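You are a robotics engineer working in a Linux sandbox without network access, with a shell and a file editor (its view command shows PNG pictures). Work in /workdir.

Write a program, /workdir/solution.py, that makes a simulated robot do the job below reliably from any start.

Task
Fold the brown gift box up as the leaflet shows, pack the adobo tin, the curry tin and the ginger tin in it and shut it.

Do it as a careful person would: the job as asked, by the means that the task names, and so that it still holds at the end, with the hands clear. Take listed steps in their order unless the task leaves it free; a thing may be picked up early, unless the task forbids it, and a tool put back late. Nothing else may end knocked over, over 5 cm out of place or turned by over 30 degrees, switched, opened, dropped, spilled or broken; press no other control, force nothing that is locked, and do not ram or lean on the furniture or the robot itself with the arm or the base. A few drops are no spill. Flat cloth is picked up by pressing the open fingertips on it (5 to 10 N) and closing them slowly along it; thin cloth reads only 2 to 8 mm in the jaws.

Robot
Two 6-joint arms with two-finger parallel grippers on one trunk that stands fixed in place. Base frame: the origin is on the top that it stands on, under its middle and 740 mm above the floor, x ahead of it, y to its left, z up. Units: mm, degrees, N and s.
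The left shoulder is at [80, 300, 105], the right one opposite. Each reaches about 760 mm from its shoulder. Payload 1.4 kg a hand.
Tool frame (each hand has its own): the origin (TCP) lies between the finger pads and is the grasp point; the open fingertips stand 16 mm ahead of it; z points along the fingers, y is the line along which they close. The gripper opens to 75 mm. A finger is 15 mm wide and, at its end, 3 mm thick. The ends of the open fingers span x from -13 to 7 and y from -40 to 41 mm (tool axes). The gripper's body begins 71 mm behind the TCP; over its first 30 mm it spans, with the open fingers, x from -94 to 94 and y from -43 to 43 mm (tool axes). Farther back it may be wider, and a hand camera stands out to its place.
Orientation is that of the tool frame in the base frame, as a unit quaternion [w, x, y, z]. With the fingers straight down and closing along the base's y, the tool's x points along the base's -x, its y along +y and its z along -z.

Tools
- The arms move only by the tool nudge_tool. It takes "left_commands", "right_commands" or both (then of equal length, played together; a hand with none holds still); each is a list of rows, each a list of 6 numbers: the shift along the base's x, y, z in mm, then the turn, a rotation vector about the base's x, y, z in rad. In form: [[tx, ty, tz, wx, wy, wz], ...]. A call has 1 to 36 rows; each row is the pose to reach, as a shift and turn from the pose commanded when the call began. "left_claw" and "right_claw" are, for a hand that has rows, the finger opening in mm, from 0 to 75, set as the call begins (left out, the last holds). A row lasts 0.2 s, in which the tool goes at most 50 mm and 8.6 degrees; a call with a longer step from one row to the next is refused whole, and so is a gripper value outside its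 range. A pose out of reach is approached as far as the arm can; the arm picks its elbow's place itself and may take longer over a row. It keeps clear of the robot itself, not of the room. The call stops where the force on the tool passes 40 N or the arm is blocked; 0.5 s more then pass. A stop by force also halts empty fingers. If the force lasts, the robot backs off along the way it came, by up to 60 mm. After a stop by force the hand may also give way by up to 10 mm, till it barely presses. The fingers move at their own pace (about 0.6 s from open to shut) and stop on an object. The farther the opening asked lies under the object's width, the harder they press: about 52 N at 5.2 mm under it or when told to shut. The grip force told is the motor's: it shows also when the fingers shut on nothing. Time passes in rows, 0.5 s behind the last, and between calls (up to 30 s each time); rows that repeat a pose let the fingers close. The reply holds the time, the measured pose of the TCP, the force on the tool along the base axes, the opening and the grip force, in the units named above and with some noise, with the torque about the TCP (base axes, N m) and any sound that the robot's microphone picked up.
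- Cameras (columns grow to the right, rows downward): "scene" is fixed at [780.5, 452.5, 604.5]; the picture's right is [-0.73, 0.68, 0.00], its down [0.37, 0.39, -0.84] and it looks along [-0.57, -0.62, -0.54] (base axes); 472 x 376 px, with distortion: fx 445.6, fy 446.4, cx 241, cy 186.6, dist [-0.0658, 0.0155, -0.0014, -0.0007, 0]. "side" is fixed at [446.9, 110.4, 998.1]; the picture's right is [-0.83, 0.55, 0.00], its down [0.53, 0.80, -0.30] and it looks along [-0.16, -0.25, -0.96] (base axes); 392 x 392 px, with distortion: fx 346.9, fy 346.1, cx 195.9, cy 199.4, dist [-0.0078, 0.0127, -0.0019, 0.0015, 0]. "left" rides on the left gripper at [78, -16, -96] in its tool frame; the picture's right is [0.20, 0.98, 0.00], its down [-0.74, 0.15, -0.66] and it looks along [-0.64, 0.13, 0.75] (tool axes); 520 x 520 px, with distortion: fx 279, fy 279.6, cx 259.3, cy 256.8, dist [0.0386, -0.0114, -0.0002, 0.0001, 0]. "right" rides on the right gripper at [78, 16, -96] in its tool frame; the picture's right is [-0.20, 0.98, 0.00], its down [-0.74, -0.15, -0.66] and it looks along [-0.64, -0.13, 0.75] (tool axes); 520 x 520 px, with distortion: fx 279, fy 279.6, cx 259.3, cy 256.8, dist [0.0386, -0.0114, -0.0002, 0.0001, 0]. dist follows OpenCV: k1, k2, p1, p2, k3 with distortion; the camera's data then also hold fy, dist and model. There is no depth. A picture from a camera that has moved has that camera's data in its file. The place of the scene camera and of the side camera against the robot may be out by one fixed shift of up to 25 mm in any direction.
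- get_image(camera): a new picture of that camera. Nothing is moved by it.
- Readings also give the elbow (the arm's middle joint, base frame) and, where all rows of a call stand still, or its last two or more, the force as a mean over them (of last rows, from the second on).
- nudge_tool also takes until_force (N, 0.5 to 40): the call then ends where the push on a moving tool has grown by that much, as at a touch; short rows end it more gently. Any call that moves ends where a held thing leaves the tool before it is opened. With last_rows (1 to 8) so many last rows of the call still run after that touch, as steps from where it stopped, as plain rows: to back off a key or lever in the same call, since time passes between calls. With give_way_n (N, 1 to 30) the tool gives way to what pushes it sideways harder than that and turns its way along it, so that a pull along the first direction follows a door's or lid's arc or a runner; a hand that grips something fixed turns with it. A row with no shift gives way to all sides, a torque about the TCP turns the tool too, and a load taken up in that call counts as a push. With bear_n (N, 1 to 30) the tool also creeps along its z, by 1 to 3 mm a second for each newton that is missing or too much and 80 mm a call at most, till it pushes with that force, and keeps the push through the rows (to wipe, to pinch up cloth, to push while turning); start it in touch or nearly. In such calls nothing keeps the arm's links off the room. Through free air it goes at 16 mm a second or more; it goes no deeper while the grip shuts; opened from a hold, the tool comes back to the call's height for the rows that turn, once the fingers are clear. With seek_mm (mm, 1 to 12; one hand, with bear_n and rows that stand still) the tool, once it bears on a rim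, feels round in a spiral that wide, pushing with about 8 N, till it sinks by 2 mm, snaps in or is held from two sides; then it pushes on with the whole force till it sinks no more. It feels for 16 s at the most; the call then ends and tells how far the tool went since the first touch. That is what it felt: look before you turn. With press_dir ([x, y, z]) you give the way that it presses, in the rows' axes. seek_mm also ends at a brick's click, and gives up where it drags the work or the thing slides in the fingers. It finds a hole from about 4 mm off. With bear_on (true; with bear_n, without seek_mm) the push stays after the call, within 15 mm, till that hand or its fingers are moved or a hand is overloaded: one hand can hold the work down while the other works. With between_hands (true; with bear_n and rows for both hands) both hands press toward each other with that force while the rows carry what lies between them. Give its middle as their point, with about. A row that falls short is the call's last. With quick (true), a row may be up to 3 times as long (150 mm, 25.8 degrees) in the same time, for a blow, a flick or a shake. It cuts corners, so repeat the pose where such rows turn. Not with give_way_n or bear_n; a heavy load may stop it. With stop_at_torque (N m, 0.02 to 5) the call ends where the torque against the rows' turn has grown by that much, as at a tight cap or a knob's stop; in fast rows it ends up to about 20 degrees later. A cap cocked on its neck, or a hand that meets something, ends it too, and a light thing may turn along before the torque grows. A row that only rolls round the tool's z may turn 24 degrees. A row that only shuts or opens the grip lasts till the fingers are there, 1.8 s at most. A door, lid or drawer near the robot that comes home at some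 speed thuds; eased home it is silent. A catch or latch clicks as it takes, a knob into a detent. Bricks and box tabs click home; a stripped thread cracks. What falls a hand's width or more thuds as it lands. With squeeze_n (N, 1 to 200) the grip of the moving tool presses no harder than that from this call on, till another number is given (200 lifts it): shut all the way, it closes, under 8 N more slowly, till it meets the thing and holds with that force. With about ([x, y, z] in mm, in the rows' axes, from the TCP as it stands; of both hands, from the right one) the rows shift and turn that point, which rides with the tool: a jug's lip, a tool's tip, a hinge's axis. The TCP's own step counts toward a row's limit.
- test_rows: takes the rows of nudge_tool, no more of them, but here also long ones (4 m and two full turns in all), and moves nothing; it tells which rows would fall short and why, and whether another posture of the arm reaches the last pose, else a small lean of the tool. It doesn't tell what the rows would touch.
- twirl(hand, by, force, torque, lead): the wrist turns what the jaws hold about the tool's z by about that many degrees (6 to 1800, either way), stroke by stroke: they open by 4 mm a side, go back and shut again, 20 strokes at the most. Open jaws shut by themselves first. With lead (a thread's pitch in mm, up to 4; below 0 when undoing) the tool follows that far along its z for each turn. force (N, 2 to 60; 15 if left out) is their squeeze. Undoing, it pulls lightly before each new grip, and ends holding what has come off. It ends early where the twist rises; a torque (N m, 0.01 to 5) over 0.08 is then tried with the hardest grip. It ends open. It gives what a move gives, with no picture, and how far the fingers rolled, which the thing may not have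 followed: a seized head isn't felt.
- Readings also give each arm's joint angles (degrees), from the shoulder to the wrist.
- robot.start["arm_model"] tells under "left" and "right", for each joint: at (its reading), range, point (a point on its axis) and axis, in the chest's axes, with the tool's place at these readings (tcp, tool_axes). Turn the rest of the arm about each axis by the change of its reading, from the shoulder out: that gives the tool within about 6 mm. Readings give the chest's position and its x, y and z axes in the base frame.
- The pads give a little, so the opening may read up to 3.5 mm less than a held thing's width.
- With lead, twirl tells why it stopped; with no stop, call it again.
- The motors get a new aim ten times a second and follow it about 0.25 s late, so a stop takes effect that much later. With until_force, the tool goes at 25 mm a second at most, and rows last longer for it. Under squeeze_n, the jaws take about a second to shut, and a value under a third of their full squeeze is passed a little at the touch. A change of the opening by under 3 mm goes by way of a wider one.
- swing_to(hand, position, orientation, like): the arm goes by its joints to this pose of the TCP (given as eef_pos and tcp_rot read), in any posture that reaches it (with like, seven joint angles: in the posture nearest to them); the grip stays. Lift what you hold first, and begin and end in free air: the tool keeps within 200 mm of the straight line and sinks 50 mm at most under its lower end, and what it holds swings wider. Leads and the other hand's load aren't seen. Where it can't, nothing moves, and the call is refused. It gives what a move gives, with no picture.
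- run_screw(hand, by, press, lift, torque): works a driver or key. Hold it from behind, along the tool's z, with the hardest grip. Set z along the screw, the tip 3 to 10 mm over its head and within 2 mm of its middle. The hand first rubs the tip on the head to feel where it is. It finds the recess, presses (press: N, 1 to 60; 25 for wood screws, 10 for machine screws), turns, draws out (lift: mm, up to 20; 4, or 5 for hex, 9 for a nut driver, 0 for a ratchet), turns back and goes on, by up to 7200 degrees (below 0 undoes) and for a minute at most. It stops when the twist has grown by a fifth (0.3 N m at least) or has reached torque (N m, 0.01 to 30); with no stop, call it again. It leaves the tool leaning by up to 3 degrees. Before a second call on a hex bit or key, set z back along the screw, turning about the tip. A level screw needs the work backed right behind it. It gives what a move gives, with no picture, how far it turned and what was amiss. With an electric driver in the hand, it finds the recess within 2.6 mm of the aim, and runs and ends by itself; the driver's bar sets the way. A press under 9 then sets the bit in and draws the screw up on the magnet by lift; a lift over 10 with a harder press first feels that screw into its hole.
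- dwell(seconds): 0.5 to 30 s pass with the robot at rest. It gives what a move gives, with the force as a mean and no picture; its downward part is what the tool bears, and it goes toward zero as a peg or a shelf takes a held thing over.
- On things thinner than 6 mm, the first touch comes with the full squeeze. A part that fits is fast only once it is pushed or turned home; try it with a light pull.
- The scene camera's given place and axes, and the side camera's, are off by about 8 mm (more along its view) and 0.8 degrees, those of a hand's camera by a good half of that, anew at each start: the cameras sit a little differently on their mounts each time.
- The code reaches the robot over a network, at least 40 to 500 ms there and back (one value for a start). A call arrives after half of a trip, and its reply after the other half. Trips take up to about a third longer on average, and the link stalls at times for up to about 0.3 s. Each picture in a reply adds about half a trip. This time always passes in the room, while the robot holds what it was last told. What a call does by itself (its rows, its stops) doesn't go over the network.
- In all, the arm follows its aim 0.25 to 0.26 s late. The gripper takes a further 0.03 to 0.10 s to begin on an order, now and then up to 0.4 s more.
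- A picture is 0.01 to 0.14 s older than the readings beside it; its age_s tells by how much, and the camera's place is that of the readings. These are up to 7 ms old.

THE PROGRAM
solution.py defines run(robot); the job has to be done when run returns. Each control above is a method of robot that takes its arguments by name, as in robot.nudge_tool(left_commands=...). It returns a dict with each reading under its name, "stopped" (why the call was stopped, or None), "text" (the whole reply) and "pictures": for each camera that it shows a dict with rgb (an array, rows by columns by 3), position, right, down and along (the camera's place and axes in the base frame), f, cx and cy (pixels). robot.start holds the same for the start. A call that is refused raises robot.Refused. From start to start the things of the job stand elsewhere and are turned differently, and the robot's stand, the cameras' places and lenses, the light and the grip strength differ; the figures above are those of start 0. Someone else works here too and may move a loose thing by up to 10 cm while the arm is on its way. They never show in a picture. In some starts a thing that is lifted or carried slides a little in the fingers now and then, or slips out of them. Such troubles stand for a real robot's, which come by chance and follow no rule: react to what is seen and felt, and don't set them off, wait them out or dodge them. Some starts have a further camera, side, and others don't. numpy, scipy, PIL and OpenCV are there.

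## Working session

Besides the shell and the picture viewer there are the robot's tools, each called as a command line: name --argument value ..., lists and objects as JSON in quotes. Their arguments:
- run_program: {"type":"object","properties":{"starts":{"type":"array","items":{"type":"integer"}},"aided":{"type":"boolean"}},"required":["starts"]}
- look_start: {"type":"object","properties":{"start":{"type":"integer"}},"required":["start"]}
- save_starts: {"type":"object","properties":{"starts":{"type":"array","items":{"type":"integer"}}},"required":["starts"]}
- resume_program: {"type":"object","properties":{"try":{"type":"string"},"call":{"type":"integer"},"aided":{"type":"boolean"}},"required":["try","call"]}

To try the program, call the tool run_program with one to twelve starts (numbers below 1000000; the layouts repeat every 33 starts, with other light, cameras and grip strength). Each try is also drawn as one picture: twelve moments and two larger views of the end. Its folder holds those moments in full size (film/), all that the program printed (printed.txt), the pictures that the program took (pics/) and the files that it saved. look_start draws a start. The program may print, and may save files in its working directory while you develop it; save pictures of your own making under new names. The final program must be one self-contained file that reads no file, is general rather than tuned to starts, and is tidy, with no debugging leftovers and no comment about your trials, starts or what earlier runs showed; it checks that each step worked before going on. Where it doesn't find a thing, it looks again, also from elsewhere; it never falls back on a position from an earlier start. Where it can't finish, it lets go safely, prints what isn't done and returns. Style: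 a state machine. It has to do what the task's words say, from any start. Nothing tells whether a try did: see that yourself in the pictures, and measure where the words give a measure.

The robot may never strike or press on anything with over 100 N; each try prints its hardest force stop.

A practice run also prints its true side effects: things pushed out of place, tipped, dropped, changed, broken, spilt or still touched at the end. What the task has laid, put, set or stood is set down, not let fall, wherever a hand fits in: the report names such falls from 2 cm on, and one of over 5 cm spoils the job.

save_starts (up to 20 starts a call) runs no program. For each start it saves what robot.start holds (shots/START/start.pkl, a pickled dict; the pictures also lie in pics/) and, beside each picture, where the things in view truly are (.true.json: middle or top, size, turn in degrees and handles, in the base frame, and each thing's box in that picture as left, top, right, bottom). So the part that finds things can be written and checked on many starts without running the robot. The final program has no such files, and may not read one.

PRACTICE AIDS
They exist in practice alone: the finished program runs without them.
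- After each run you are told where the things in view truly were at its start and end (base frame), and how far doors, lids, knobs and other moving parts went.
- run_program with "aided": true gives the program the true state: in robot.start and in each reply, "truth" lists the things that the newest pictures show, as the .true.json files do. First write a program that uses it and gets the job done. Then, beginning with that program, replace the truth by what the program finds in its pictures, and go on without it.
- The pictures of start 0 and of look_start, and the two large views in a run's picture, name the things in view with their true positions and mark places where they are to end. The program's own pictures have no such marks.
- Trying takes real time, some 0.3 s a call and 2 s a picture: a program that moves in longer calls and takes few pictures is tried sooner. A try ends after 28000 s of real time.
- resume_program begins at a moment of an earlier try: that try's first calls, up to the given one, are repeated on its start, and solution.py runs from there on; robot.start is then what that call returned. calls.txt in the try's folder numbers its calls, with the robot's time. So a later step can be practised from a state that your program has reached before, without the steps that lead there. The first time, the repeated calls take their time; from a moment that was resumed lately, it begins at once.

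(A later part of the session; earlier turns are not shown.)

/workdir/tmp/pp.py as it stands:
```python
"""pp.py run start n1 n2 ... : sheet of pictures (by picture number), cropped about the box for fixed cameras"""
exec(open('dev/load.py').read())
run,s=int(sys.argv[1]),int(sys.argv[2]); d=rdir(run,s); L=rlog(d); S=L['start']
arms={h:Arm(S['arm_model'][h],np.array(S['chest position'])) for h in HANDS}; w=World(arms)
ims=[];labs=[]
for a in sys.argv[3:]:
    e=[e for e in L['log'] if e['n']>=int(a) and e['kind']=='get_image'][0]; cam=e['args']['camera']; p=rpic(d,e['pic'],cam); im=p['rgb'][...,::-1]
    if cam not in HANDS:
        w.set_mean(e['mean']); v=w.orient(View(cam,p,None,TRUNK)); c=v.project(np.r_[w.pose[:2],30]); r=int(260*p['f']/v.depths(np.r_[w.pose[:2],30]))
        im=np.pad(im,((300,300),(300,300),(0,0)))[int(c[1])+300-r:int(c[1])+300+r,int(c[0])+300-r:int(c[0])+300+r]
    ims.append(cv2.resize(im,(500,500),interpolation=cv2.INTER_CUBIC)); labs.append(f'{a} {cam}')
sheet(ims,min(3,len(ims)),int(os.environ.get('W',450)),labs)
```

```bash
cd /workdir && cat src/g_worker.py; sed -n 400,432p runs/099_start38/calls.txt | cut -c1-170
```

```text
# ------------------------------------------------------------------------------------------------------------ working

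class Need(NamedTuple):
    """Aims that a hand has to reach from one side of the box."""
    hand: str
    aims: list
    side: int = 0


class Worker:
    """Looks at the table, gets the hands about on it and moves the box to where they can work on it.

    The near arm is the one on whose side the box is worked on, and the far arm is the other.
    """
    BASE_CORNERS = np.array([(f, u, 0) for f in (-64, 64) for u in (-103, 103)], float)
    BOARD_BALLS = np.array([(f, u, -18) for f in (-25, 25) for u in np.linspace(-115, 115, 8)])

    def __init__(self, robot):
        self.body = Body(robot)
        self.world = World(self.body.arms)
        self.random = np.random.default_rng(1)
        self.views = {camera: View(camera, picture, self.body.joints(camera) if camera in HANDS else None, self.body.shape(camera))
                      for camera, picture in robot.start["pictures"].items()}
        self.fixed = [camera for camera in ("side", "scene") if camera in self.views]
        self.tins, self.board, self.edge = {}, None, None
        self.near, self.far, self.holders = "right", "left", []

    def look(self, *cameras):
        """Takes pictures and corrects the estimate with them; gives how well the best one fits."""
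        for camera in cameras:
            self.views[camera] = self.body.picture(camera)
        return max(self.world.correct(self.views[camera]) or 0 for camera in cameras)

    def things(self, board=True):
        centres = np.vstack([*self.tins.values(), *(self.board.points(self.BOARD_BALLS) if board and self.board else ()), (0, 0, -99)])
        return Balls(centres, np.full(len(centres), 28.0))

    def planner(self, hand, gap=None, load=None, board=True):
        across = np.r_[self.things().centres[:, 1], -SIDE[self.near] * 490, -SIDE[self.far] * 320]
        bounds = np.array([(-110, across.min() - 130), (900, across.max() + 130)])
        return Planner(self.body, hand, self.world.box(), self.things(board), bounds, max(self.body.gap(hand), gap or 0), load)

    def follow(self, hand, corners, claw):
        """Goes along a way; where the hand sets out from close by something, the fingers move only at the end."""
        cramped = claw is not None and self.planner(hand, claw).clearance(self.body.joints(hand)) < 12
        self.body.follow(hand, corners, None if cramped else claw)
        if cramped:
            self.body.grip(hand, claw, hold=0)

    def travel(self, hand, aim, claw=None, margin=25, load=None):
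        self.follow(hand, self.planner(hand, claw, load).way(self.body.arms[hand].reach(aim), margin, self.random), claw)

    def park(self, hand):
        """Takes a hand to its own side, out of the other's way."""
        spots = [(x, y, z) for z in (130, 170) for y in ((470, 400, 330) if hand == self.near else (330, 300)) for x in (290, 240)]
        for x, y, z in spots:
            place = np.array([x, -SIDE[hand] * y, z], float)
            aim = Aim.of(place, -UP, self.body.arms[hand].foot - place)
            if self.planner(hand).clearance(self.body.arms[hand].solve(aim)[0]) > 25:
                break
        if norm(self.body.aim(hand).place - aim.place) > 20:
            self.travel(hand, aim)

    def viewpoints(self, hand, targets, distances, margin):
        """Free and reachable joint readings at which a hand's camera faces one of these points."""
        count = 1500
        tilt, heading, roll = self.random.uniform([0, 0, 0], [65, 360, 360], (count, 3)).T
        axes = turn_about(2, heading) @ turn_about(1, 180 - tilt) @ turn_about(2, roll)
        distance = self.random.uniform(*distances, count)
        seen = np.c_[78 - 0.26 * distance, np.zeros(count), 0.97 * distance - 96]
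        places = targets[self.random.integers(len(targets), size=count)] - np.einsum("nij,nj->ni", axes, seen)
        joints, room = self.body.arms[hand].solve(Aim(places, axes))
        joints = joints[room > 8]
        return joints[self.planner(hand, 75).clearance(joints) > margin] if len(joints) else joints

    def visit(self, hand, choices, worth, margin):
        """Goes to the best of these viewpoints to which there is a way; gives whether there was one."""
        for best in np.argsort(worth)[::-1][:4]:
            try:
                corners = self.planner(hand, 75).way(choices[best], margin, self.random)
            except Trouble:
                continue
            self.follow(hand, corners, 75)
            return True
        return False

    def effort(self, hand, joints):
        return norm((joints - self.body.joints(hand)) * Planner.LEVERS)

    def inspect(self, hand, parts, margin=35):
        """Takes a picture from the viewpoint that tells most about these values; gives how well it fits."""
        choices = self.viewpoints(hand, self.world.box().rim(), (190, 340), margin)[:45]
        worth = [self.world.gain(self.views[hand].imagined(self.body.arms[hand], joints, self.body.shape(hand, joints)), parts)
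                 - 0.002 * self.effort(hand, joints) for joints in choices]
        return self.look(hand) if self.visit(hand, choices, worth, margin) else 0

    def locate(self, *hands, spread=6, rocking=0.3, creases=None):
        """Finds the box again and measures these creases, given with their expected angles; these hands take a close look."""
        creases = creases or {}
        self.world.expect_angles(creases, 8)
        views = [self.body.picture(camera) for camera in self.fixed]
        self.world.track(views, spread, rocking)
        for hand in hands:
            self.inspect(hand, np.r_[self.world.at["pose"], self.world.at["creases"]])
            views.append(self.views[hand])
        unseen = self.world.read_creases(views, creases)
        for hand in (hands * 2)[:2]:
            if unseen:
                self.inspect(hand, self.world.creases(*unseen))
                views.append(self.views[hand])
                unseen = self.world.read_creases(views, {name: creases[name] for name in unseen})
        if creases:
            self.world.correct(views[-1])

    def view_of(self, hand, target, margin=45):
        """A picture of a spot on the table, taken by a hand from a viewpoint near by."""
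        choices = self.viewpoints(hand, np.array([target]), (220, 360), margin)
        steepness = -self.body.arms[hand].true(choices).axes[:, 2] @ [-0.64, 0, 0.75]
        self.visit(hand, choices, steepness - 0.0005 * self.effort(hand, choices), margin)
        return self.world.orient(self.body.picture(hand))

    def frame(self, hand, side=0):
        return Frame(self.world.pose, side or SIDE[hand])

    def perform(self, hand, gesture, side=0):
        frame = self.frame(hand, side)
        for stroke in gesture:
            self.body.move(hand, *map(frame.place, stroke.aims), mm=stroke.mm, claw=stroke.claw, hold=stroke.hold)
            self.body.wait(stroke.wait)

    def make_room(self, hand, gesture, side):
        """Parks the other hand if it is idle and stands in the way of a gesture."""
        joints = np.array([self.body.arms[hand].reach(self.frame(hand, side).place(aim)) for aim in aims_of(gesture)])
        if OTHER[hand] not in self.holders and self.body.balls(hand, joints, 75).gap_to(self.body.balls(OTHER[hand])).min() < 45:
            self.park(OTHER[hand])

    def approach(self, hand, gesture, side=0, load=None):
        """Goes through free air to where a gesture begins, and makes sure from there that the box is still in its place."""
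        self.make_room(hand, gesture, side)
        for _ in range(3):
            before = self.world.pose
            self.travel(hand, self.frame(hand, side).place(gesture[0].aims[0]), gesture[0].claw, load=load)
            if not self.holders:
                self.locate(spread=1.5, rocking=0.1)
            if not load:
                self.look(hand)
            if norm((self.world.pose - before) * [1, 1, 2]) < 15:
                return
        raise Trouble("the box does not stay in its place")

    def do(self, hand, gesture, side=0):
        self.approach(hand, gesture, side)
        self.perform(hand, gesture, side)

    def check_grip(self, hand, what, least=0.8, most=5.0):
        if not least < self.body.gap(hand) < most:
            raise Trouble(f"the {hand} hand has not got {what}")

    def take(self, hand, gesture, what, least=0.8, most=5.0, side=0):
        self.do(hand, gesture, side)
        self.holders.append(hand)
        self.check_grip(hand, what, least, most)

    def detour(self, hand, held, station):
        """A pose to pass through on the way to a station, so that the box keeps clear of things and the hand within its reach."""
        now = self.world.pose
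        scatter = np.minimum(norm((station - now) * [1, 1, 3]) / 2, 90) * np.array([1, 1, 0.35])
        aside = self.random.uniform(-1, 1, (120, 3)) * scatter * (np.arange(120)[:, None] > 0)
        vias = (now + station) / 2 + aside
        ways = np.concatenate([np.linspace(now, vias, 6)[1:], np.linspace(vias, station, 5)[1:-1]])
        floors = np.minimum([self.floor_room(poses) for poses in ways], 30)
        reach = np.minimum(self.station_rooms(vias, [Need(hand, [held], 1)], 30), 15).min(0)
        return vias[(floors.min(0) + floors.mean(0) + 2 * reach - norm(aside * [1, 1, 2]) / 10).argmax()]

    def carry(self, hand, *stations, moment=0):
        """Slides the box through these poses by the grip that a hand has on it."""
        held = Frame(self.world.pose).local(self.body.aim(hand)).shifted(2 * UP).pushing(-1.5 * UP, moment * UP)
        stations = stations if len(stations) > 1 else (self.detour(hand, held, *stations), *stations)
        self.body.move(hand, *(Frame(station).place(held) for station in stations), mm=15, degrees=6)
        self.world.expect_pose(stations[-1], 10, 1.5)
        self.check_grip(hand, "the box any more", 0.8, 14)

    def seat(self, hand, push):
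        """Presses the box down on the table by the grip that a hand has on it, and keeps up this push."""
        aim = self.body.aim(hand)
        self.body.move(hand, aim.shifted(-8 * UP).pushing(-16 * UP))
        self.body.move(hand, aim.shifted((self.body.pose(hand).place[2] + 2 - aim.place[2]) * UP).pushing(-push * UP), hold=1)

    def leave(self, hand):
        self.holders = [holder for holder in self.holders if holder != hand]

    def release(self, hand, claw=40, back=70, aside=(0, 0, 0)):
        self.leave(hand)
        self.body.relax(hand)
        self.body.grip(hand, claw, hold=0, squeeze_n=200)
        for share in (1, 0.7, 0.4):
            clear = self.body.aim(hand).backed(back * share)
            try:
                return self.body.move(hand, clear, clear.shifted(np.multiply(aside, share)), hold=1)
            except Stopped:
                return None
            except Trouble:
                continue

    def let_go(self, hands):
        """Frees hands from whatever they may hold or touch; the one that has held the box longest goes last."""
        for hand in sorted(hands, key=lambda hand: (self.holders + [hand]).index(hand), reverse=True):
            if hand in self.holders or self.planner(hand).clearance(self.body.joints(hand)) < 25:
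                self.release(hand, min(75, self.body.gap(hand) + 30), 95 if hand in self.holders else 60, 15 * UP)

    def mirrored(self, pose):
        """A pose that is given for work on the robot's right, taken to the side where the work is."""
        x, y, yaw = pose
        return np.array([x, y, yaw] if self.near == "right" else [x, -y, 180 - yaw], float)

    def rooms(self, poses, needs):
        """For each pose of the box, the room that is left to the arms' limits and to the things around."""
        rooms = []
        for hand, aims, side in needs:
            frames, planner = Frame(poses, side or SIDE[hand]), self.planner(hand)
            for aim in map(frames.place, aims):
                joints, room = self.body.arms[hand].solve(aim)
                rooms += [2.5 * room, planner.fixed_clearance(self.body.balls(hand, joints, 40)) + 8]
                if norm(aim.force).max() > 7:
                    command = self.body.strained(hand, joints, aim.force, aim.moment)
                    rooms.append(trunk_clearance(self.body.balls(hand, command, 40)) + 12)
        return rooms

    def floor_room(self, poses):
        """For each pose of the box, its distance from the board, the tins and what may stand behind the robot."""
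        rims = Frame(poses).points(self.frame("right").inside(self.world.box().rim()[::6]))
        beside = Balls(rims, np.zeros(rims.shape[1])).gap_to(self.things())
        across = np.maximum((abs(self.board.inside(rims)[..., :2]) - (50, 140)).max(-1), rims[..., 2] - 45).min(-1)
        return np.minimum(beside + 2 * np.minimum(across, 0), rims[..., 0].min(-1) + 50)

    def station_rooms(self, poses, needs, jut):
        support = jut - self.edge.overhang(Frame(poses).points(self.BASE_CORNERS)).max(-1)
        return [self.floor_room(poses), support + 25, *self.rooms(poses, needs)]

    def station(self, wish, needs, freedom=(90, 160, 22), overhang=None, sweep=(0,), jut=-8, stay=False):
        """The pose near a wished one that suits these needs best, and the room that it leaves.

        An overhang (point, least, most) keeps a point of the box so far beyond the table's edge.  With a sweep, the box is
        to be turned by each of those angles as well.  The base's corners may jut out over the edge by so much.  The box
        may be allowed to stay where it is if that is good enough.
        """
        now = self.world.pose
        if stay and np.min(self.station_rooms(now[None], needs, jut)) > 14:
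            return now, 14
        best = wish = np.array([wish[0], wish[1], now[2] + wrapped(wish[2] - now[2])])
        for count, share in ((160, 1), (70, 0.4), (50, 0.15)):
            poses = best + self.random.uniform(-1, 1, (count, 3)) * freedom * share * (np.arange(count)[:, None] > 0)
            if overhang:
                beyond = self.edge.overhang(Frame(poses).point(overhang[0]))
                poses[:, :2] -= np.outer(beyond - np.clip(beyond, *overhang[1:]), self.edge.outward[:2])
            rooms = [self.floor_room(now + (poses - now) * part) + 30 * (1 - part) for part in (0.35, 0.7)]
            rooms = np.minimum(rooms + [room for angle in sweep for room in self.station_rooms(poses + [0, 0, angle], needs, jut)], 25)
            scores = rooms.min(0) + rooms.mean(0) - norm((poses - wish) * [1, 1, 3]) / 25
            best = poses[scores.argmax()]
        return best, rooms.min(0)[scores.argmax()]
400 944.9 s get_image
401 948.4 s nudge_tool
402 948.6 s get_image
403 948.8 s get_image
404 950.2 s get_image
405 951.6 s nudge_tool
406 953.0 s nudge_tool
407 955.5 s nudge_tool
408 961.8 s nudge_tool
409 962.0 s get_image
410 963.4 s nudge_tool
411 965.0 s nudge_tool
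412 966.9 s nudge_tool
413 968.8 s nudge_tool
414 973.2 s nudge_tool
415 975.1 s nudge_tool
416 977.0 s nudge_tool
417 978.5 s nudge_tool
418 979.7 s nudge_tool
419 982.5 s nudge_tool
420 983.9 s nudge_tool
421 985.8 s nudge_tool
422 986.0 s get_image
423 986.2 s get_image
424 991.0 s nudge_tool
425 991.9 s nudge_tool
426 993.9 s nudge_tool
427 994.1 s get_image
428 997.4 s nudge_tool
429 997.5 s get_image
430 1000.2 s nudge_tool
431 1000.4 s get_image
432 1003.6 s nudge_tool
```

```bash
cd /workdir && cat tmp/tr.py; cat tmp/tb.py; python3 tmp/tr.py 99 38 400 431 | cut -c1-230
```

```text
"""tr.py run start from to [names] : per call, actual tip vs aim in the box frame"""
exec(open('dev/load.py').read())
run,s,a,b=map(int,sys.argv[1:5]); d=rdir(run,s); L=rlog(d); S=L['start'] if 'arm_model' in L['start'] else shot(s%33)
arms={h:Arm(S['arm_model'][h],np.array(S['chest position'])) for h in HANDS}; w=World(arms)
for e in L['log']:
    if not a<=e['n']<=b: continue
    w.set_mean(e['mean']); r=e['reply']
    if e['kind']=='get_image': print(e['n'],'pic',e['args']['camera']); continue
    t=f"{e['n']}"+(' dwell' if e['kind']=='dwell' else '')
    for h in HANDS:
        if h+'_commands' in e['args']:
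            F=Frame(w.pose,SIDE[h]); p=F.local(arms[h].true(rq(r,h))); g=F.local(arms[h].true(e['sent'][1][h][:6]))
            t+=f" {h[0]} tip{p.tip.round().astype(int)} off{(p.tip-g.tip).round().astype(int)} rot{turn_between(g.axes,p.axes).round().astype(int)} gap{r[h+'_finger_gap']:.1f}"+(f"<{e['args'][h+'_claw']:.0f}" if h+'_claw' in e['args'] else '')
    if 'squeeze_n' in e['args']: t+=f" sq{e['args']['squeeze_n']}"
    print(t,(r['stopped'] or '')[:60],'CLICK'*('click' in r['text']))
"""tb.py run start from to names: true box pose and angles per call, printed when they change"""
exec(open('dev/load.py').read())
run,s,a,b=map(int,sys.argv[1:5]); L=rlog(rdir(run,s)); last=''; out=[]
sh=lambda n:''.join(w[0] for w in n.replace('brown gift box ','').split())
for e in L['log']:
    if not a<=e['n']<=b: continue
    T={t['name']:t for t in e['reply'].get('truth') or []}; B=T.get('brown gift box')
    if not B: continue
    t=f"{B['centre'][0]:.0f},{B['centre'][1]:.0f},{B['yaw']%360:.0f}"+(f" t{B['tilt']}" if B['tilt'] else '')+''.join(f" {sh(n)}={v['now']:.0f}" for n,v in T.items() if 'now' in v and sh(n) in sys.argv[5:])
    if t!=last: out.append(f"{e['n']}{'l' if 'left_commands' in e['args'] else ''}{'r' if 'right_commands' in e['args'] else ''}: {t}")
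    last=t
print(' | '.join(out))
400 pic left
401 l tip[-37 124 112] off[-2 -1 -8] rot[0 0 0] gap0.0<0  
402 pic side
403 pic scene
404 pic left
405 l tip[-38 124 113] off[-3 -1 -7] rot[0 0 0] gap0.0<0  
406 l tip[-37 108  67] off[-2 -2 -9] rot[0 0 0] gap0.0  
407 l tip[-37 102  64] off[-2  5 -4] rot[0 0 0] gap0.0  
408 r tip[ 86 129 136] off[ 1 -2 -2] rot[ 0 -1  0] gap39.9<40  
409 pic right
410 r tip[ 86 130 136] off[ 2 -1 -2] rot[ 0 -1  0] gap39.9<40  
411 r tip[ 84  75 133] off[ 0 -1 -2] rot[0 0 0] gap39.9  
412 r tip[ 85  75 122] off[ 0 -1 -2] rot[ 0 -1  0] gap1.9<0  
413 r tip[ 67  78 141] off[ 2  2 -5] rot[ 1 -2  1] gap1.9  
414 r tip[ 53  79 105] off[ 10   3 -11] rot[ 2 -5  1] gap1.9  
415 r tip[59 79 84] off[ 8  3 -8] rot[ 2 -6  0] gap2.5  
416 r tip[60 80 73] off[5 4 1] rot[ 0 -6 -1] gap2.3  
417 r tip[63 81 74] off[1 5 1] rot[ 0 -1  0] gap2.0  
418 r tip[66 80 74] off[4 4 0] rot[ 0 -2  1] gap11.1<11  
419 r tip[ 60 134  87] off[ 3  0 -6] rot[ 1 -1  0] gap11.1  
420 l tip[-18 114  24] off[-3  0 -1] rot[0 1 0] gap0.0  
421 l tip[-17 150  86] off[-2  1 -8] rot[0 0 0] gap0.0  
422 pic side
423 pic scene
424 r tip[ 31 223 150] off[ 0 -1 -3] rot[ 0 -1  0] gap11.1 stopped in row 8 (right hand): the held thing left the tool; 
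425 l tip[-20 199  91] off[ 0  1 -4] rot[ 0 -1  0] gap0.0 r tip[ 32 224 150] off[ 0  0 -3] rot[ 0 -1  0] gap11.2  
426 r tip[ 33 225 152] off[ 1  1 -1] rot[0 0 0] gap75.0<75  
427 pic right
428 r tip[ -6 157 194] off[ 0 -1  2] rot[0 0 0] gap75.0<75  
429 pic right
430 r tip[ 18 196 164] off[-1 -1 -1] rot[0 0 0] gap75.0<75  
431 pic right
```

```bash
cd /workdir && python3 tmp/pp.py 99 38 402 404 409 422 423 427; cat src/f_aims.py
```

```text
# ----------------------------------------------------------------------------------------------------------- gestures
# All aims are given in the box's frame (f, u, z), for a hand that works from the box's +u side.

class Stroke(NamedTuple):
    """A move through aims, with the finger opening that is set as it begins and the seconds to wait at its end."""
    aims: list
    claw: float = None
    mm: float = 25
    hold: int = 2
    wait: int = 0


def shutting(aim, mm=6):
    return Stroke([aim], claw=0, mm=mm, hold=4)


def aims_of(*gestures):
    return [aim for gesture in gestures for stroke in gesture for aim in stroke.aims]


def rising(degrees):
    """The direction that rises by this angle from +f, and beyond 90 degrees sinks toward -f."""
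    return np.array([cosd(degrees), 0, sind(degrees)])


def poke(f, u, z, inward, backward=0, roll=0, force=(0, 0, 0), held=TIP):
    """Fingers from above, leaning inward and backward; their jaws close along u at roll 0 and along f at roll 90."""
    fingers = unit([-np.tan(np.radians(backward)), -np.tan(np.radians(inward)), -1])
    return Aim.of(np.array([f, u, z], float), fingers, np.cross([sind(roll), -cosd(roll), 0], fingers), force, held=held)


def ear_aim(ear, skew, wall=0, depth=38, height=30, offset=(0, 0, 0), force=(0, 0, 0), moment=(0, 0, 0)):
    """A grip on the front ear from its free end, with the ear and the front wall at these angles."""
    out = ALONG * cosd(ear) + rising(wall + 90) * sind(ear)
    point = np.array([64, 100, 2]) + rising(wall) * height + out * depth + offset
    return Aim.of(point, rising(wall) * sind(skew) - out * cosd(skew), -rising(wall), force, moment, TCP)


DRAG_SPOTS = [Aim.of(np.array([f, u, 4.0]), -UP, camera) for u in (0, -60, 60) for f in (-15, -45) for camera in (ALONG, -ALONG)]
EAR_SPOT = np.array([50, 130, 0])
TAKE_EAR = [Stroke([ear_aim(45, 30, offset=(0, 45, 40))], claw=60),
            Stroke([ear_aim(45, 30, offset=(0, 45, -10)), ear_aim(45, 30, offset=(0, 0, -10))], mm=12),
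            shutting(ear_aim(45, 30), 25)]
LIFT_EAR = [Stroke([ear_aim(70, 30, offset=(0, 0, 6)), ear_aim(90, 30, offset=(0, 0, 6))], mm=15)]
BEND_FRONT = [Stroke([ear_aim(85, -5, wall, 34, 26, force=(0, 0, -3), moment=(0, -0.5, 0)) for wall in (14, 30, 46, 62)], mm=15, hold=4)]


def take_raised_ear(angle):
    aim = ear_aim(max(angle, 45), -5, 0, 40, 26)
    return [Stroke([aim.backed(45)], claw=34), Stroke([aim], mm=12), shutting(ear_aim(80, -5, 0, 34, 26))]


def wall_aim(u, skew, camera, force=(0, 0, 0)):
    """A grip on the upright front wall from above."""
    return Aim.of(np.array([64, u, 36.0]), ALONG * sind(skew) - UP * cosd(skew), camera * ALONG, force)


HOLDING_GRIP = (60, -28, -1)
TURNING_GRIP = (35, 0)


def take_wall(angle, u, skew, camera):
    """Straddles the front wall at its present angle and scoops it upright while the jaws shut."""
    aim = wall_aim(u, skew, camera)
    out = AHEAD * max(0, 64 * cosd(angle) - 25)
    return [Stroke([aim.shifted(out).backed(60)], claw=75),
            Stroke([aim.shifted(out + UP * max(-24, 64 * (sind(angle) - 1)))], mm=12),
            shutting(aim.pushing((0, 0, -3)))]


def lid_aim(wall, lid=0, along=100, u=66, skew=30, dip=0, above=0, held=TIP):
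    """A grip on the lid from its free corner, over the wing, with the back wall and the lid at these angles."""
    out, normal = rising(180 - wall - lid), rising(90 - wall - lid)
    point = np.array([-64, u, 2]) + 65 * rising(180 - wall) + along * out + above * normal
    return Aim.of(point, -(ALONG * cosd(skew) + out * sind(skew)) * cosd(dip) - normal * sind(dip), -out, held=held)


def lower_finger(*place):
    return lid_aim(*place, held=TIP - 37.5 * ALONG)


WING_SPOT = np.array([-207, 180, 0])
TAKE_FLAT_LID = [Stroke([lower_finger(0, 0, 78, 185, 0, 35, 50)], claw=75),
                 Stroke([lower_finger(0, 0, 78, u, 0, 35, -16) for u in (180, 122)], mm=15),
                 Stroke([lower_finger(25, 10, 78, 118, 10, 15, -5), lower_finger(25, 10, 85, 110, 20, 5, -5),
                         lower_finger(30, 12, 100, 65, 30, 0, -8)], mm=15),
                 shutting(lid_aim(33, 6), 8)]


def take_raised_lid(wall, lid):
    return [Stroke([lid_aim(wall, lid).backed(110)], claw=60), Stroke([lid_aim(wall, lid)]), shutting(lid_aim(wall, lid))]


def loaded_lid(grip, wall, down, ahead):
    """A grip on the lid with a force that acts on the back wall's top, so that the lid's own crease stays straight."""
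    force, top = np.array([ahead, 0, -down]), np.array([-64, grip.tip[1], 2]) + 65 * rising(180 - wall)
    return grip.pushing(force, np.cross(top - grip.tip, force) / 1000)


def raise_lid(start):
    return [Stroke([loaded_lid(lid_aim(wall), wall, down, ahead) for wall, down, ahead in ((45, 1, 2), (70, 3, 3), (92, 9, 3))
                    if wall > min(start, 80)], mm=20)]


def crease_back(grip):
    """Swings a grip on the lid round the back wall's crease as far over as that goes, and back to upright."""
    start = math.degrees(math.atan2(-grip.axes[2, 0], grip.axes[0, 0]))

    def at(wall, down, ahead=0):
        return loaded_lid(grip.turned(turn(ALONG * (wall - start)), np.array([-64, 0, 2])), wall, down, ahead)
    return [Stroke([at(105, 10, 3), at(120, 10, 2), at(135, 10, 1), at(145, 11)], mm=15, wait=45),
            Stroke([at(120, 7), at(100, 4), at(88, 2)], mm=20)]


def behind_ear(end, angle, radius):
    """The point (f, u) just outside the front (end 1) or back (end -1) ear of an upright wall."""
    return np.array([end * (64 - radius * sind(angle) + 4 * cosd(angle)), 100 + radius * cosd(angle) + 4 * sind(angle)])


def sweep_ears(inward, backward, start=0):
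    """Pushes the back ear, which may be bent back to this angle, and the front ear round with the shut fingertips."""
    back = [poke(*behind_ear(-1, angle, radius) - (6, 0), 35, 57, max(lean, backward), -lean / 1.6, (cosd(angle), -1.3 * sind(angle), 0))
            for angle, radius, lean in ((0, 38, 0), (30, 42, 5), (60, 44, 15), (85, 44, 26), (115, 42, 38))]
    behind = min(-105, behind_ear(-1, start, 62)[0] - 16)
    front = [poke(*behind_ear(1, angle, 42), 28, inward, 0, 90, (-cosd(angle), -sind(angle), 0)) for angle in (0, 30, 60, 100)]
    return [Stroke([poke(behind - 5, 195, 70, 57, backward)], claw=0),
            Stroke([poke(behind - 7, 170, 40, 57, backward), poke(behind, 136, 35, 57, backward)]),
            Stroke(back, mm=12, hold=12),
            Stroke([poke(-10, 160, 50, 50, 10), poke(30, 165, 95, inward, 0, 90), poke(95, 142, 90, inward, 0, 90)]),
            Stroke([poke(95, 138, 28, inward, 0, 90), *front], mm=15, hold=10),
            Stroke([poke(10, 155, 28, inward, 0, 90)])]


CREASE_EARS = [Stroke([poke(-4, 155, 25, 38, 0, 90)], claw=66),
               Stroke([poke(-4, u, 25, 38, 0, 90, (0, -push, 0)) for u, push in ((125, 0), (100, 3.5), (75, 3))], mm=12),
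               Stroke([poke(-6, 55, 25, 35, 0, 90, (0, -1.5, 0))], claw=75, mm=8, hold=4, wait=25),
               Stroke([poke(0, 100, 25, 38, 0, 90), poke(0, 160, 35, 38, 0, 90)], claw=66)]
NUDGE_BACK = [Stroke([poke(-110, 170, 50, 60)], claw=0),
              Stroke([poke(-110, 90, 48, 60), poke(-75, 90, 48, 60), poke(-68, 90, 48, 60, force=(3, 0, 0))], mm=12),
              Stroke([poke(-95, 90, 48, 60), poke(-100, 170, 50, 60)], mm=12)]


def lift_side(backward):
    """Gets the shut fingertips under the side wall's free end, and raises the wall on them."""
    return [Stroke([poke(0, 265, 50, 45, backward)], claw=0),
            Stroke([poke(0, 265, 20, 48, backward), poke(0, 215, 20, 50, backward)], mm=15),
            Stroke([poke(0, 205, 45, 50, backward)], mm=10),
            Stroke([poke(0, u, z, inward, 20, force=(0, -push, lift)) for u, z, inward, push, lift in
                    ((175, 75, 48, 0.7, 0.7), (145, 85, 42, 1.2, 0.5), (115, 95, 35, 1.7, 0))], mm=12)]


def over_top(angle, inward, gap, push=2.5):
    """The inner one of the open fingers pushes the inner wall round the wall's top."""
    return poke(0, 100 - 45 * sind(angle), 67 + 45 * cosd(angle), inward, 28, force=(0, -push * cosd(angle), -push * sind(angle)),
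                held=TIP + gap / 2 * ALONG)


ROLL_SIDE = [Stroke([over_top(-8, 35, 60, 1.5)], claw=60, mm=10),
             Stroke([over_top(30, 28, 60), over_top(60, 18, 60), over_top(90, 10, 60)], mm=10),
             Stroke([over_top(120, 6, 50)], claw=50, mm=10, hold=0),
             Stroke([poke(0, 90, 30, 6, 28, force=(0, 0, -1))], claw=34, mm=10)]
RESUME_ROLL = [Stroke([poke(0, 125, 115, 35, 28, held=TIP + 30 * ALONG)], claw=60),
               Stroke([poke(0, u, 80, lean, 28, held=TIP + 30 * ALONG) for u, lean in ((110, 35), (60, 28))] + [over_top(90, 10, 60)], mm=10),
               *ROLL_SIDE[2:]]


def pinch_side(height):
    return [Stroke([poke(0, 100, height, 0, 28)], mm=10), Stroke([poke(0, 100, height, 0, 28)], claw=0, hold=6)]


SINK_SIDE = [Stroke([poke(0, 100, 26, 0, 28, force=(0, 0, -13))], mm=4, hold=3)]
PRESS_SIDE = [Stroke([poke(15, 100, 90, 15, 25)]), Stroke([poke(5, 82, 80, 45, 20)], claw=0),
              Stroke([poke(0, 82, 55, 45, 20), poke(0, 82, 50, 45, 20, force=(0, 0, -13))], mm=6, hold=3),
              Stroke([poke(0, 82, 55, 45, 20), poke(10, 120, 120, 40, 20)])]
SIDE_GRIP = poke(17, 100, 25, 0, 25)
TAKE_SIDE = [Stroke([poke(45, 104, 95, 12, 25)], claw=45), Stroke([SIDE_GRIP]), shutting(SIDE_GRIP)]

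TIN_GRIP = np.array([0, 0, 8.0])
TIN_SPOTS = np.array([(3, -60), (3, -8), (3, 43)], float)
TIN_SLIDE = 17


def tin_lean(u):
    """How far the fingers have to lean at a spot in the box for the gripper to clear the walls."""
    return np.interp(u, (-59, 45), (25, 12))


def put_tin(f, u, tilt=0):
    """The way in from beside the box, down onto its base and along that to a spot, for a tin that is tilted so far."""
    lean, rise = tin_lean(u), TIN_RADIUS * sind(tilt)

    def at(z, more=0, ahead=0, short=TIN_SLIDE, push=0):
        return poke(f + ahead, u + short + max(0, z - 30) * (32 - u) / 160, z + rise, lean + more, 0, 90, (0, 0, -push), TIN_GRIP)
    gate = poke(45, 170 + 0.47 * (32 - u), 105, lean + 15, 0, 90, held=TIN_GRIP)
    return [gate, at(100, 12, 15 - f), at(55, 3), at(25), at(16), at(15, short=0), at(14, short=0, push=2)]


def on_lid(lid, along, u, hinge=-66):
    """A point of the lid, which leans forward from upright by this angle."""
    return np.array([hinge, u, 67]) + along * rising(90 - lid)


def wing_aim(wing, lid, slant, along=80, depth=30, push=0):
    """A grip on the lid's wing from its free corner."""
    up, out = rising(90 - lid), ALONG * cosd(wing) + rising(-lid) * sind(wing)
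    point = on_lid(lid, along, 92, np.interp(lid, (-5, 15), (-69, -66))) + out * depth
    return Aim.of(point, -out * cosd(slant) - up * sind(slant), out * sind(slant) - up * cosd(slant), (0, 0, -push))


def take_wing(lid, slant, wing=0):
    def before(along, depth, ahead):
        aim = wing_aim(max(wing, 25), lid, slant)
        return aim.shifted(wing_aim(wing, lid, slant, along, depth).tip + ahead * ramp(wing, 25, 0) * AHEAD - aim.tip)
    return [Stroke([before(95, 90, 12)], claw=70 if wing < 25 else 45), Stroke([before(80, 30, 8)], mm=15),
            shutting(wing_aim(max(wing, 22), lid, slant), 25)]


def shut_lid(start):
    """Sets the shut fingertips on the lid's outside, follows it round its crease and presses it home."""
    def at(lid, above=0, down=0):
        return poke(*on_lid(lid, 110, 45) + (2.5 + above) * rising(180 - lid), 48, -12, 75, (0, 0, -down))
    return [Stroke([at(start - 2, 28)], claw=0), Stroke([at(start), at(start + 1, down=1.5)], mm=12),
            Stroke([*(at(lid, down=2.5) for lid in np.linspace(start, 91, 6)[1:]), at(91, down=8)], mm=8, hold=10),
            Stroke([at(86), at(76, 5), at(66, 25)], mm=12)]


STEADY = [Stroke([poke(-35, 125, 120, 25, 15)], claw=0), Stroke([poke(-35, 110, 76, 25, 15)]),
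          Stroke([poke(-35, 96, 73, 25, 15), *(poke(-35, 97, 68, 25, 15, force=(0, 0, -push)) for push in (2, 11))], mm=6)]


def flap_aim(flap, lid, pull=0.0, moment=0.0, camera=1):
    """A grip on the tuck flap from its side, with the camera toward its free end (1) or toward the lid (-1)."""
    out, skew = rising(90 - lid - flap), 13 if camera > 0 else -18
    return Aim.of(on_lid(lid, 125.3, 76) + 38 * out, out * sind(skew) - ALONG * cosd(skew), camera * out,
                  pull * rising(180 - lid), (0, moment, 0))


def take_flap(lid, flap=0, camera=1):
    bent = max(flap, 19) if camera > 0 else flap
    aim = flap_aim(bent, lid, camera=camera)
    around = aim.shifted(flap_aim(flap, lid).tip - aim.tip)
    return [Stroke([around.shifted((0, 55, 8))], claw=40), Stroke([around.shifted((0, 0, 5))]),
            shutting(aim.shifted(flap_aim(bent, lid - 3 * (camera > 0)).tip - aim.tip))]


def lower_lid(start):
    """Holds the lid right down by its flap, lets it rise again and draws the fingers off the straightened flap."""
    def at(lid, flap, down=0):
        return flap_aim(flap, lid, camera=-1).pushing(-down * UP)
    return [Stroke([*(at(lid, -13, 2.5) for lid in np.linspace(start, 78, 5)[1:]), at(87, -20, 3.2)], mm=10, wait=8),
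            Stroke([at(80, -14, 1), at(72, 0), at(66, 10), at(66, 2)], mm=10),
            Stroke([at(66, 2)], claw=30), Stroke([at(66, 2).backed(55)])]


def tuck_flap(start=0):
    """Lifts the lid by its flap, bends the flap down, lowers it in behind the front wall and draws the fingers out."""
    return [Stroke([flap_aim(max(start, 28), 58, 1.4, 0.12), flap_aim(max(start, 50), 48, 2, 0.13)]),
            Stroke([flap_aim(flap, 48, 2, 0.03 + 0.002 * flap) for flap in np.linspace(max(start, 50), 108, 7)], hold=6),
            Stroke([flap_aim(108, 54, 1, 0.24), flap_aim(108, 60, 1, 0.24)], mm=8),
            Stroke([flap_aim(flap, lid, 0.3, 0.24) for flap, lid in ((107, 64), (106, 67), (104, 70))], mm=8),
            Stroke([flap_aim(95, 70, 0, 0.05)], mm=6),
            Stroke([flap_aim(95, 70)], claw=11),
            Stroke([flap_aim(95, 69).backed(25), flap_aim(95, 67).backed(60)], mm=8)]
```

View /workdir/tmp/a.png

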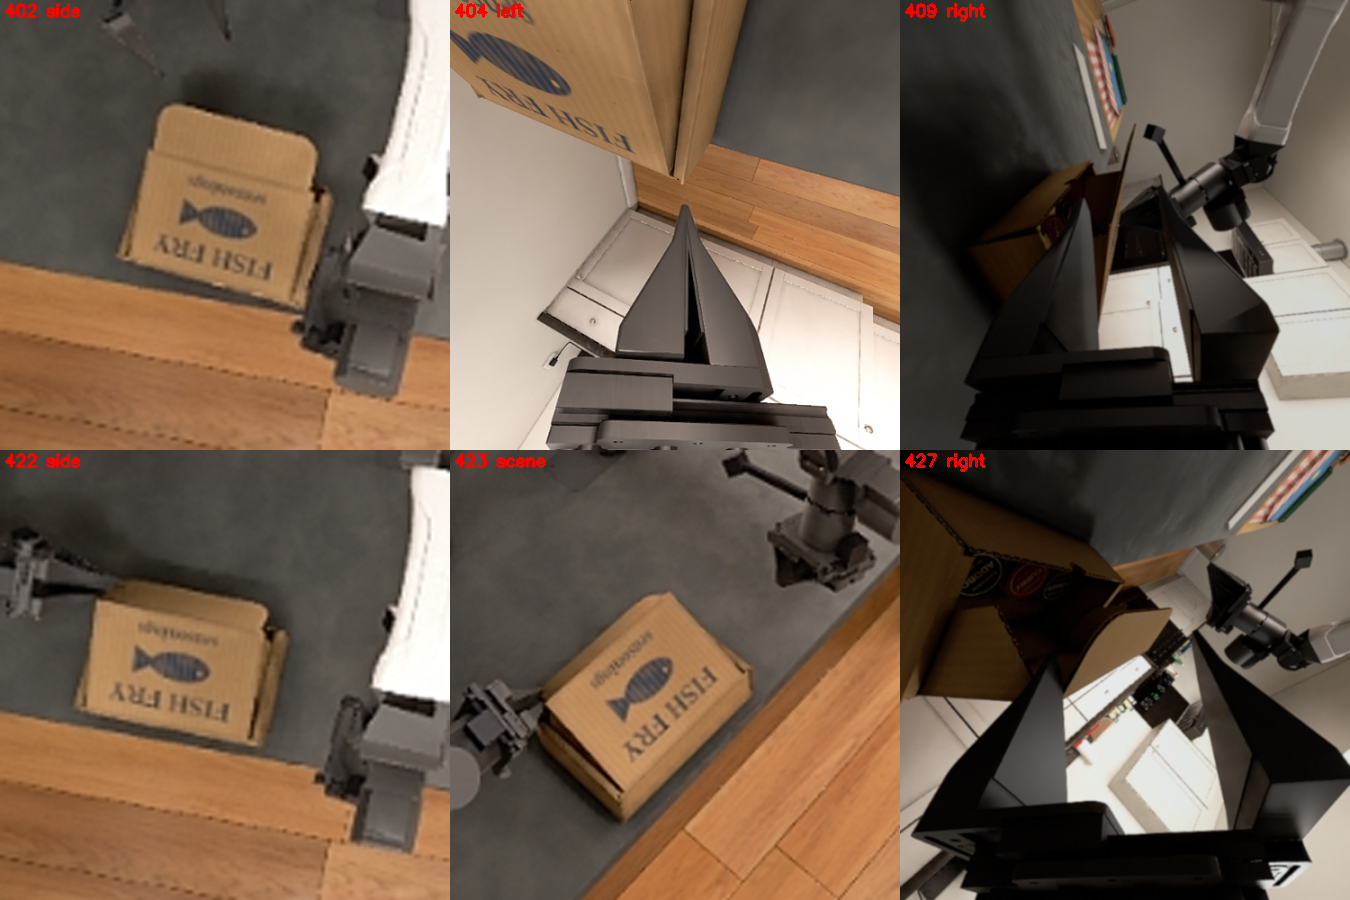

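```bash
cd /workdir && python3 tmp/tb.py 99 38 400 431 l f; cat src/e_body.py
```

```text
400: 388,84,265 l=66 | 407l: 388,83,265 l=66 | 412r: 390,81,266 t2 l=66 | 413r: 391,80,266 t2 l=53 | 414r: 392,80,267 t2 l=58 | 415r: 392,79,267 t2 l=66 | 416r: 390,79,266 t1 l=69 | 417r: 390,79,266 l=69 | 418r: 393,80,267 l=69 | 419r: 391,34,269 l=65 | 420l: 391,33,269 l=65 | 421l: 391,33,269 l=64 | 424r: 432,-156,253 t13 l=55 | 425lr: 431,-157,253 t13 l=55 | 426r: 444,-141,251 l=48 | 428r: 567,-95,358 t95


# ------------------------------------------------------------------------------------------------------------- moving

class Body:
    """Sends joint paths as rows, with allowance for the joints' softness and friction.

    A path has one line for each step: six joint readings, then the force and the moment that the fingertips are to exert.
    """
    STIFFNESS = np.array([80, 80, 80, 10, 10, 10.0])
    FRICTION = np.array([0.35, 0.2, 0.41, 0.62, 0.78, 0.68])
    LOAD_FRICTION = np.array([0, 1.0, 0.57, 0.31, 0, 0])
    DROOP = np.array([0, 0.12, -0.2, -0.15, -0.47, 0])

    def __init__(self, robot):
        self.robot, self.reply, self.clicks = robot, robot.start, 0
        self.arms = {hand: Arm(robot.start["arm_model"][hand], np.array(robot.start["chest position"])) for hand in HANDS}
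        self.sent, self.goal, self.lead = {}, {}, {}
        self.take_over({hand: self.joints(hand) for hand in HANDS})

    def take_over(self, commands):
        """Goes on from these joint commands."""
        for hand, joints in commands.items():
            self.sent[hand], self.goal[hand], self.lead[hand] = joints, np.r_[joints, np.zeros(6)], np.zeros(6)

    def joints(self, hand):
        return np.array(self.reply[hand + "_joint angles"], float)[Arm.JOINTS]

    def gap(self, hand):
        return self.reply[hand + "_finger_gap"]

    def pose(self, hand):
        return self.arms[hand].true(self.joints(hand))

    def aim(self, hand):
        goal = self.goal[hand]
        return self.arms[hand].true(goal[:6]).pushing(goal[6:9], goal[9:])

    def balls(self, hand, joints=None, gap=None):
        return arm_balls(self.arms[hand], hand, self.joints(hand) if joints is None else joints, self.gap(hand) if gap is None else gap)

    def shape(self, camera, joints=None):
        """What of the robot may stand in a camera's sight."""
        return TRUNK.joined(*(self.balls(hand, joints).part(GRIPPER) if hand == camera else self.balls(hand) for hand in HANDS))

    def picture(self, camera):
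        picture = self.robot.get_image(camera=camera)["pictures"][camera]
        return View(camera, picture, self.joints(camera) if camera in HANDS else None, self.shape(camera))

    def wait(self, seconds):
        for start in range(0, seconds, 30):
            self.reply = self.robot.dwell(seconds=min(30, seconds - start))

    def strained(self, hand, joints, force, moment):
        """The joint command at which the arm, standing at these readings, exerts this force and moment."""
        arm = self.arms[hand]
        pose = arm.true(joints[..., None, :] + np.vstack([np.zeros(6), 0.01 * np.eye(6)]))
        shifts = (pose.tip[..., 1:, :] - pose.tip[..., :1, :]) / 1000
        turns = pose.axes[..., 1:, :, :] @ np.swapaxes(pose.axes[..., :1, :, :], -1, -2)
        work = (shifts * force[..., None, :] + turns[..., [2, 0, 1], [1, 2, 0]] * moment[..., None, :]).sum(-1)
        return joints + np.degrees(work / math.radians(0.01) / self.STIFFNESS) + self.DROOP * arm.loads(joints)

    def friction(self, hand, joints):
        return self.FRICTION + self.LOAD_FRICTION * abs(self.arms[hand].loads(joints))

    def play(self, paths, claws=None, hold=2, **options):
        commands = {}
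        for hand, path in paths.items():
            steps, lead, rows = np.array([self.goal[hand], *path]), self.lead[hand], []
            strained, limits = self.strained(hand, steps[:, :6], steps[:, 6:9], steps[:, 9:]), self.arms[hand].limits
            for last, command, band in zip(strained, strained[1:], self.friction(hand, steps[1:, :6])):
                lead = np.clip(lead + 3 * (command - last), np.minimum(-band, lead), np.maximum(band, lead))
                rows.append(np.clip(command + lead, limits[:, 0] + 0.5, limits[:, 1] - 0.5))
            commands[hand], self.lead[hand], self.goal[hand] = rows + rows[-1:] * hold, lead, path[-1]
        self.send(commands, claws, **options)

    def send(self, commands, claws=None, **options):
        """Plays joint commands to their end, and takes them up again after a harmless stop."""
        count = max(map(len, commands.values()))
        commands = {hand: np.array([*rows, *[rows[-1]] * (count - len(rows))]) for hand, rows in commands.items()}
        options.update({hand + "_claw": claw for hand, claw in (claws or {}).items() if claw is not None})
        gaps, stops = {hand: self.gap(hand) for hand in HANDS if hand + "_claw" not in options}, 0
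        while count:
            commands = {hand: np.vstack([self.sent[hand], rows]) for hand, rows in commands.items()}
            parts = np.max([self.parts(hand, rows, 46, 8) for hand, rows in commands.items()], axis=0)
            commands, before = {hand: subdivided(rows, parts) for hand, rows in commands.items()}, dict(self.sent)
            self.nudge({hand: rows[:36] for hand, rows in commands.items()}, options)
            options, done = {}, 36
            if self.reply["stopped"] or "short by" in self.reply["text"]:
                stops += 1
                commands = {hand: np.tile(before[hand], (parts.sum(), 1)) for hand in HANDS} | commands
                done = self.after_stop(commands, gaps) if self.reply["stopped"] else self.after_shortfall(commands, before)
                if done is None or stops > 4:
                    self.take_over(self.sent)
                    raise Stopped(self.reply["stopped"] or "an arm fell short of its aim")
            commands, count = {hand: rows[done:] for hand, rows in commands.items()}, max(0, parts.sum() - done)

    def nudge(self, commands, options):
        for hand, rows in commands.items():
            start, poses = self.arms[hand].read(self.sent[hand]), self.arms[hand].read(rows)
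            options[hand + "_commands"] = np.c_[poses.place - start.place, np.radians(turn_between(start.axes, poses.axes))].tolist()
        try:
            self.reply = self.robot.nudge_tool(**options)
        except self.robot.Refused as refusal:
            self.take_over(self.sent)
            raise Stopped(str(refusal)) from refusal
        self.sent.update({hand: rows[-1] for hand, rows in commands.items()})
        self.clicks += self.reply["text"].count("click")

    def after_stop(self, commands, gaps):
        """How many rows are done at a stop at which a hand only lost touch or was strained too far; else None."""
        strain = re.search(r"row (\d+) \((left|right) hand\): the arm was blocked", self.reply["stopped"])
        touch = re.search(r"row (\d+).*held thing left", self.reply["stopped"])
        self.sent = {hand: self.joints(hand) for hand in HANDS}
        if touch and all(self.gap(hand) > 0.8 * gap - 0.3 for hand, gap in gaps.items()):
            return int(touch[1]) - 1
        if strain and norm(self.goal[strain[2]][6:9]) > 6:
            rows, row = commands[strain[2]], int(strain[1]) - 1
            rows[row:] += 0.15 * (self.joints(strain[2]) - rows[row])
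            return row
        return None

    def after_shortfall(self, commands, before):
        """Notes where the commands stand after a row fell short; gives how many rows are done if it was by little."""
        hand, row, mm, degrees = re.search(r"(left|right) hand out of reach.*?row (\d+).*short by ([\d.]+) mm and ([\d.]+)",
                                           self.reply["text"]).groups()
        rows, row = commands[hand], int(row) - 1
        ends = np.array([rows[row], rows[row - 1] if row else before[hand]])
        share = min(1, float(mm) / max(1, norm(np.subtract(*self.arms[hand].read(ends).place))))
        rows[norm(rows - ends[0]) < 0.01] = ends[0] + (ends[1] - ends[0]) * share
        self.sent = {hand: commands[hand][row].copy() for hand in HANDS}
        return row + 1 if float(mm) < 15 and float(degrees) < 6 else None

    def parts(self, hand, joints, mm, degrees):
        """Into how many rows each step between joint readings has to be cut."""
        poses = self.arms[hand].read(joints)
        shifts, turns = norm(np.diff(poses.place, axis=0)), norm(turn_between(poses.axes[:-1], poses.axes[1:]))
        return np.ceil(np.maximum(np.maximum(shifts / mm, turns / degrees), 1)).astype(int)

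    def line(self, hand, aims, mm=25, degrees=5):
        """The path that takes the tool through these aims in straight lines."""
        path, last = [], self.aim(hand)
        for aim in aims:
            count = math.ceil(max(1, norm(aim.place - last.place) / mm, norm(turn_between(last.axes, aim.axes)) / degrees,
                                  norm(aim.force - last.force) / 3))
            for step in (last.toward(aim, (i + 1) / count) for i in range(count)):
                path.append(np.r_[self.arms[hand].reach(step), step.force, step.moment])
            last = aim
        return path

    def move(self, hand, *aims, mm=25, degrees=5, claw=None, hold=2, **options):
        self.play({hand: self.line(hand, aims, mm, degrees)}, {hand: claw}, hold, **options)

    def follow(self, hand, corners, claw=None):
        """Goes through free air along straight lines in joint space."""
        path = []
        for start, end in zip([self.goal[hand][:6], *corners], corners):
            fine = np.linspace(start, end, 9)
            count = max(self.parts(hand, fine, 40 / 8, 7 / 8))
            path += [*np.linspace(start, end, count + 1)[1:], end]
        self.play({hand: np.c_[path, np.zeros((len(path), 6))]}, {hand: claw}, 1)

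    def grip(self, hand, claw, **options):
        self.play({hand: [self.goal[hand]] * 4}, {hand: claw}, **options)

    def relax(self, hand):
        """Lets the command come back to where the arm stands, so that it doesn't spring when it is freed."""
        joints = self.joints(hand)
        self.goal[hand], self.lead[hand] = np.r_[joints, np.zeros(6)], np.zeros(6)
        self.send({hand: np.linspace(self.sent[hand], joints, 4)[1:]})


def subdivided(rows, parts):
    return np.vstack([np.linspace(start, end, count + 1)[1:] for start, end, count in zip(rows, rows[1:], parts)])


class Planner:
    """Finds ways through free air for one arm, among the box, the tins and the rest of the robot."""
    LEVERS = np.array([6, 6, 5, 3.5, 3, 1.6])

    def __init__(self, body, hand, box, things, bounds, gap, load=None):
        self.body, self.hand, self.box, self.things, self.bounds, self.gap, self.load = body, hand, box, things, bounds, gap, load
        self.arm, self.other = body.arms[hand], body.balls(OTHER[hand])

    def fixed_clearance(self, whole):
        """The room in millimetres between the arm and what stays where it is, beyond what the robot keeps free by itself."""
        moving, (low, high) = whole.part(MOVING), self.bounds
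        walls = np.minimum(moving.centres[..., :2] - low, high - moving.centres[..., :2]).min(-1) - moving.radii
        return np.min([walls.min(-1), moving.gap_to(self.things), trunk_clearance(whole)], axis=0)

    def clearance(self, joints):
        whole = self.body.balls(self.hand, joints, self.gap)
        moving = whole.part(MOVING)
        rooms = [self.fixed_clearance(whole), (moving.centres[..., 2] - moving.radii).min(-1), self.box.gap_to(moving),
                 moving.gap_to(self.other) - 25]
        if self.load:
            load = Balls(self.arm.true(joints).tip[..., None, :], np.array([self.load]))
            rooms += [self.box.gap_to(load), load.gap_to(self.things)]
        return np.min(rooms, axis=0)

    def way(self, end, margin, random):
        """Corners in joint space that lead from where the arm is aimed to these joint readings."""
        ends = np.array([self.body.goal[self.hand][:6], end])
        rooms = self.clearance(ends)

        def clear(joints):
            needed = np.minimum(margin, (rooms - 2 + 0.12 * norm((joints[:, None] - ends) * self.LEVERS)).min(1))
            return self.clearance(joints) >= needed

        def passable(start, stop):
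            return clear(np.linspace(start, stop, 3 + int(norm((stop - start) * self.LEVERS) / 18))).all()

        if passable(*ends):
            return [end]
        for scatter in (12, 25, 45):
            nodes = self.vias(ends, scatter, random)
            nodes = np.vstack([ends, nodes[clear(nodes)][:110]])
            lengths, tried = norm((nodes[:, None] - nodes) * self.LEVERS) + 60, set()
            while len(tried) < 220:
                distances, before = dijkstra(lengths, indices=0, return_predecessors=True)
                if np.isinf(distances[1]):
                    break
                route = [1]
                while route[0]:
                    route.insert(0, before[route[0]])
                for pair in sorted(set(zip(route, route[1:])) - tried):
                    tried.add(pair)
                    if not passable(*nodes[list(pair)]):
                        lengths[pair] = lengths[pair[::-1]] = np.inf
                        break
                else:
                    return list(nodes[route[1:]])
        if margin > 8:
            return self.way(end, margin / 2, random)
        raise Cramped(f"there is no free way for the {self.hand} arm")

    def vias(self, ends, scatter, random):
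        """Joint readings to pass through: the ends backed off and lifted, and random ones round the way between them."""
        poses = [self.arm.true(joints) for joints in ends]
        near = [self.arm.solve(pose.backed(back).shifted(UP * lift)) for pose in poses
                for back, lift in ((40, 0), (80, 0), (0, 45), (0, 90), (50, 50), (90, 70))]
        near = np.vstack([*(joints for joints, room in near if room > 3), ends])
        first, second = near[random.integers(len(near), size=(2, 500))]
        between = first + (second - first) * random.uniform(size=(500, 1)) + random.normal(size=(500, 6)) * scatter * [0.7, 0.7, 0.7, 1, 1, 1]
        return np.vstack([near[:-2], np.clip(between, self.arm.limits[:, 0] + 6, self.arm.limits[:, 1] - 6)])
```

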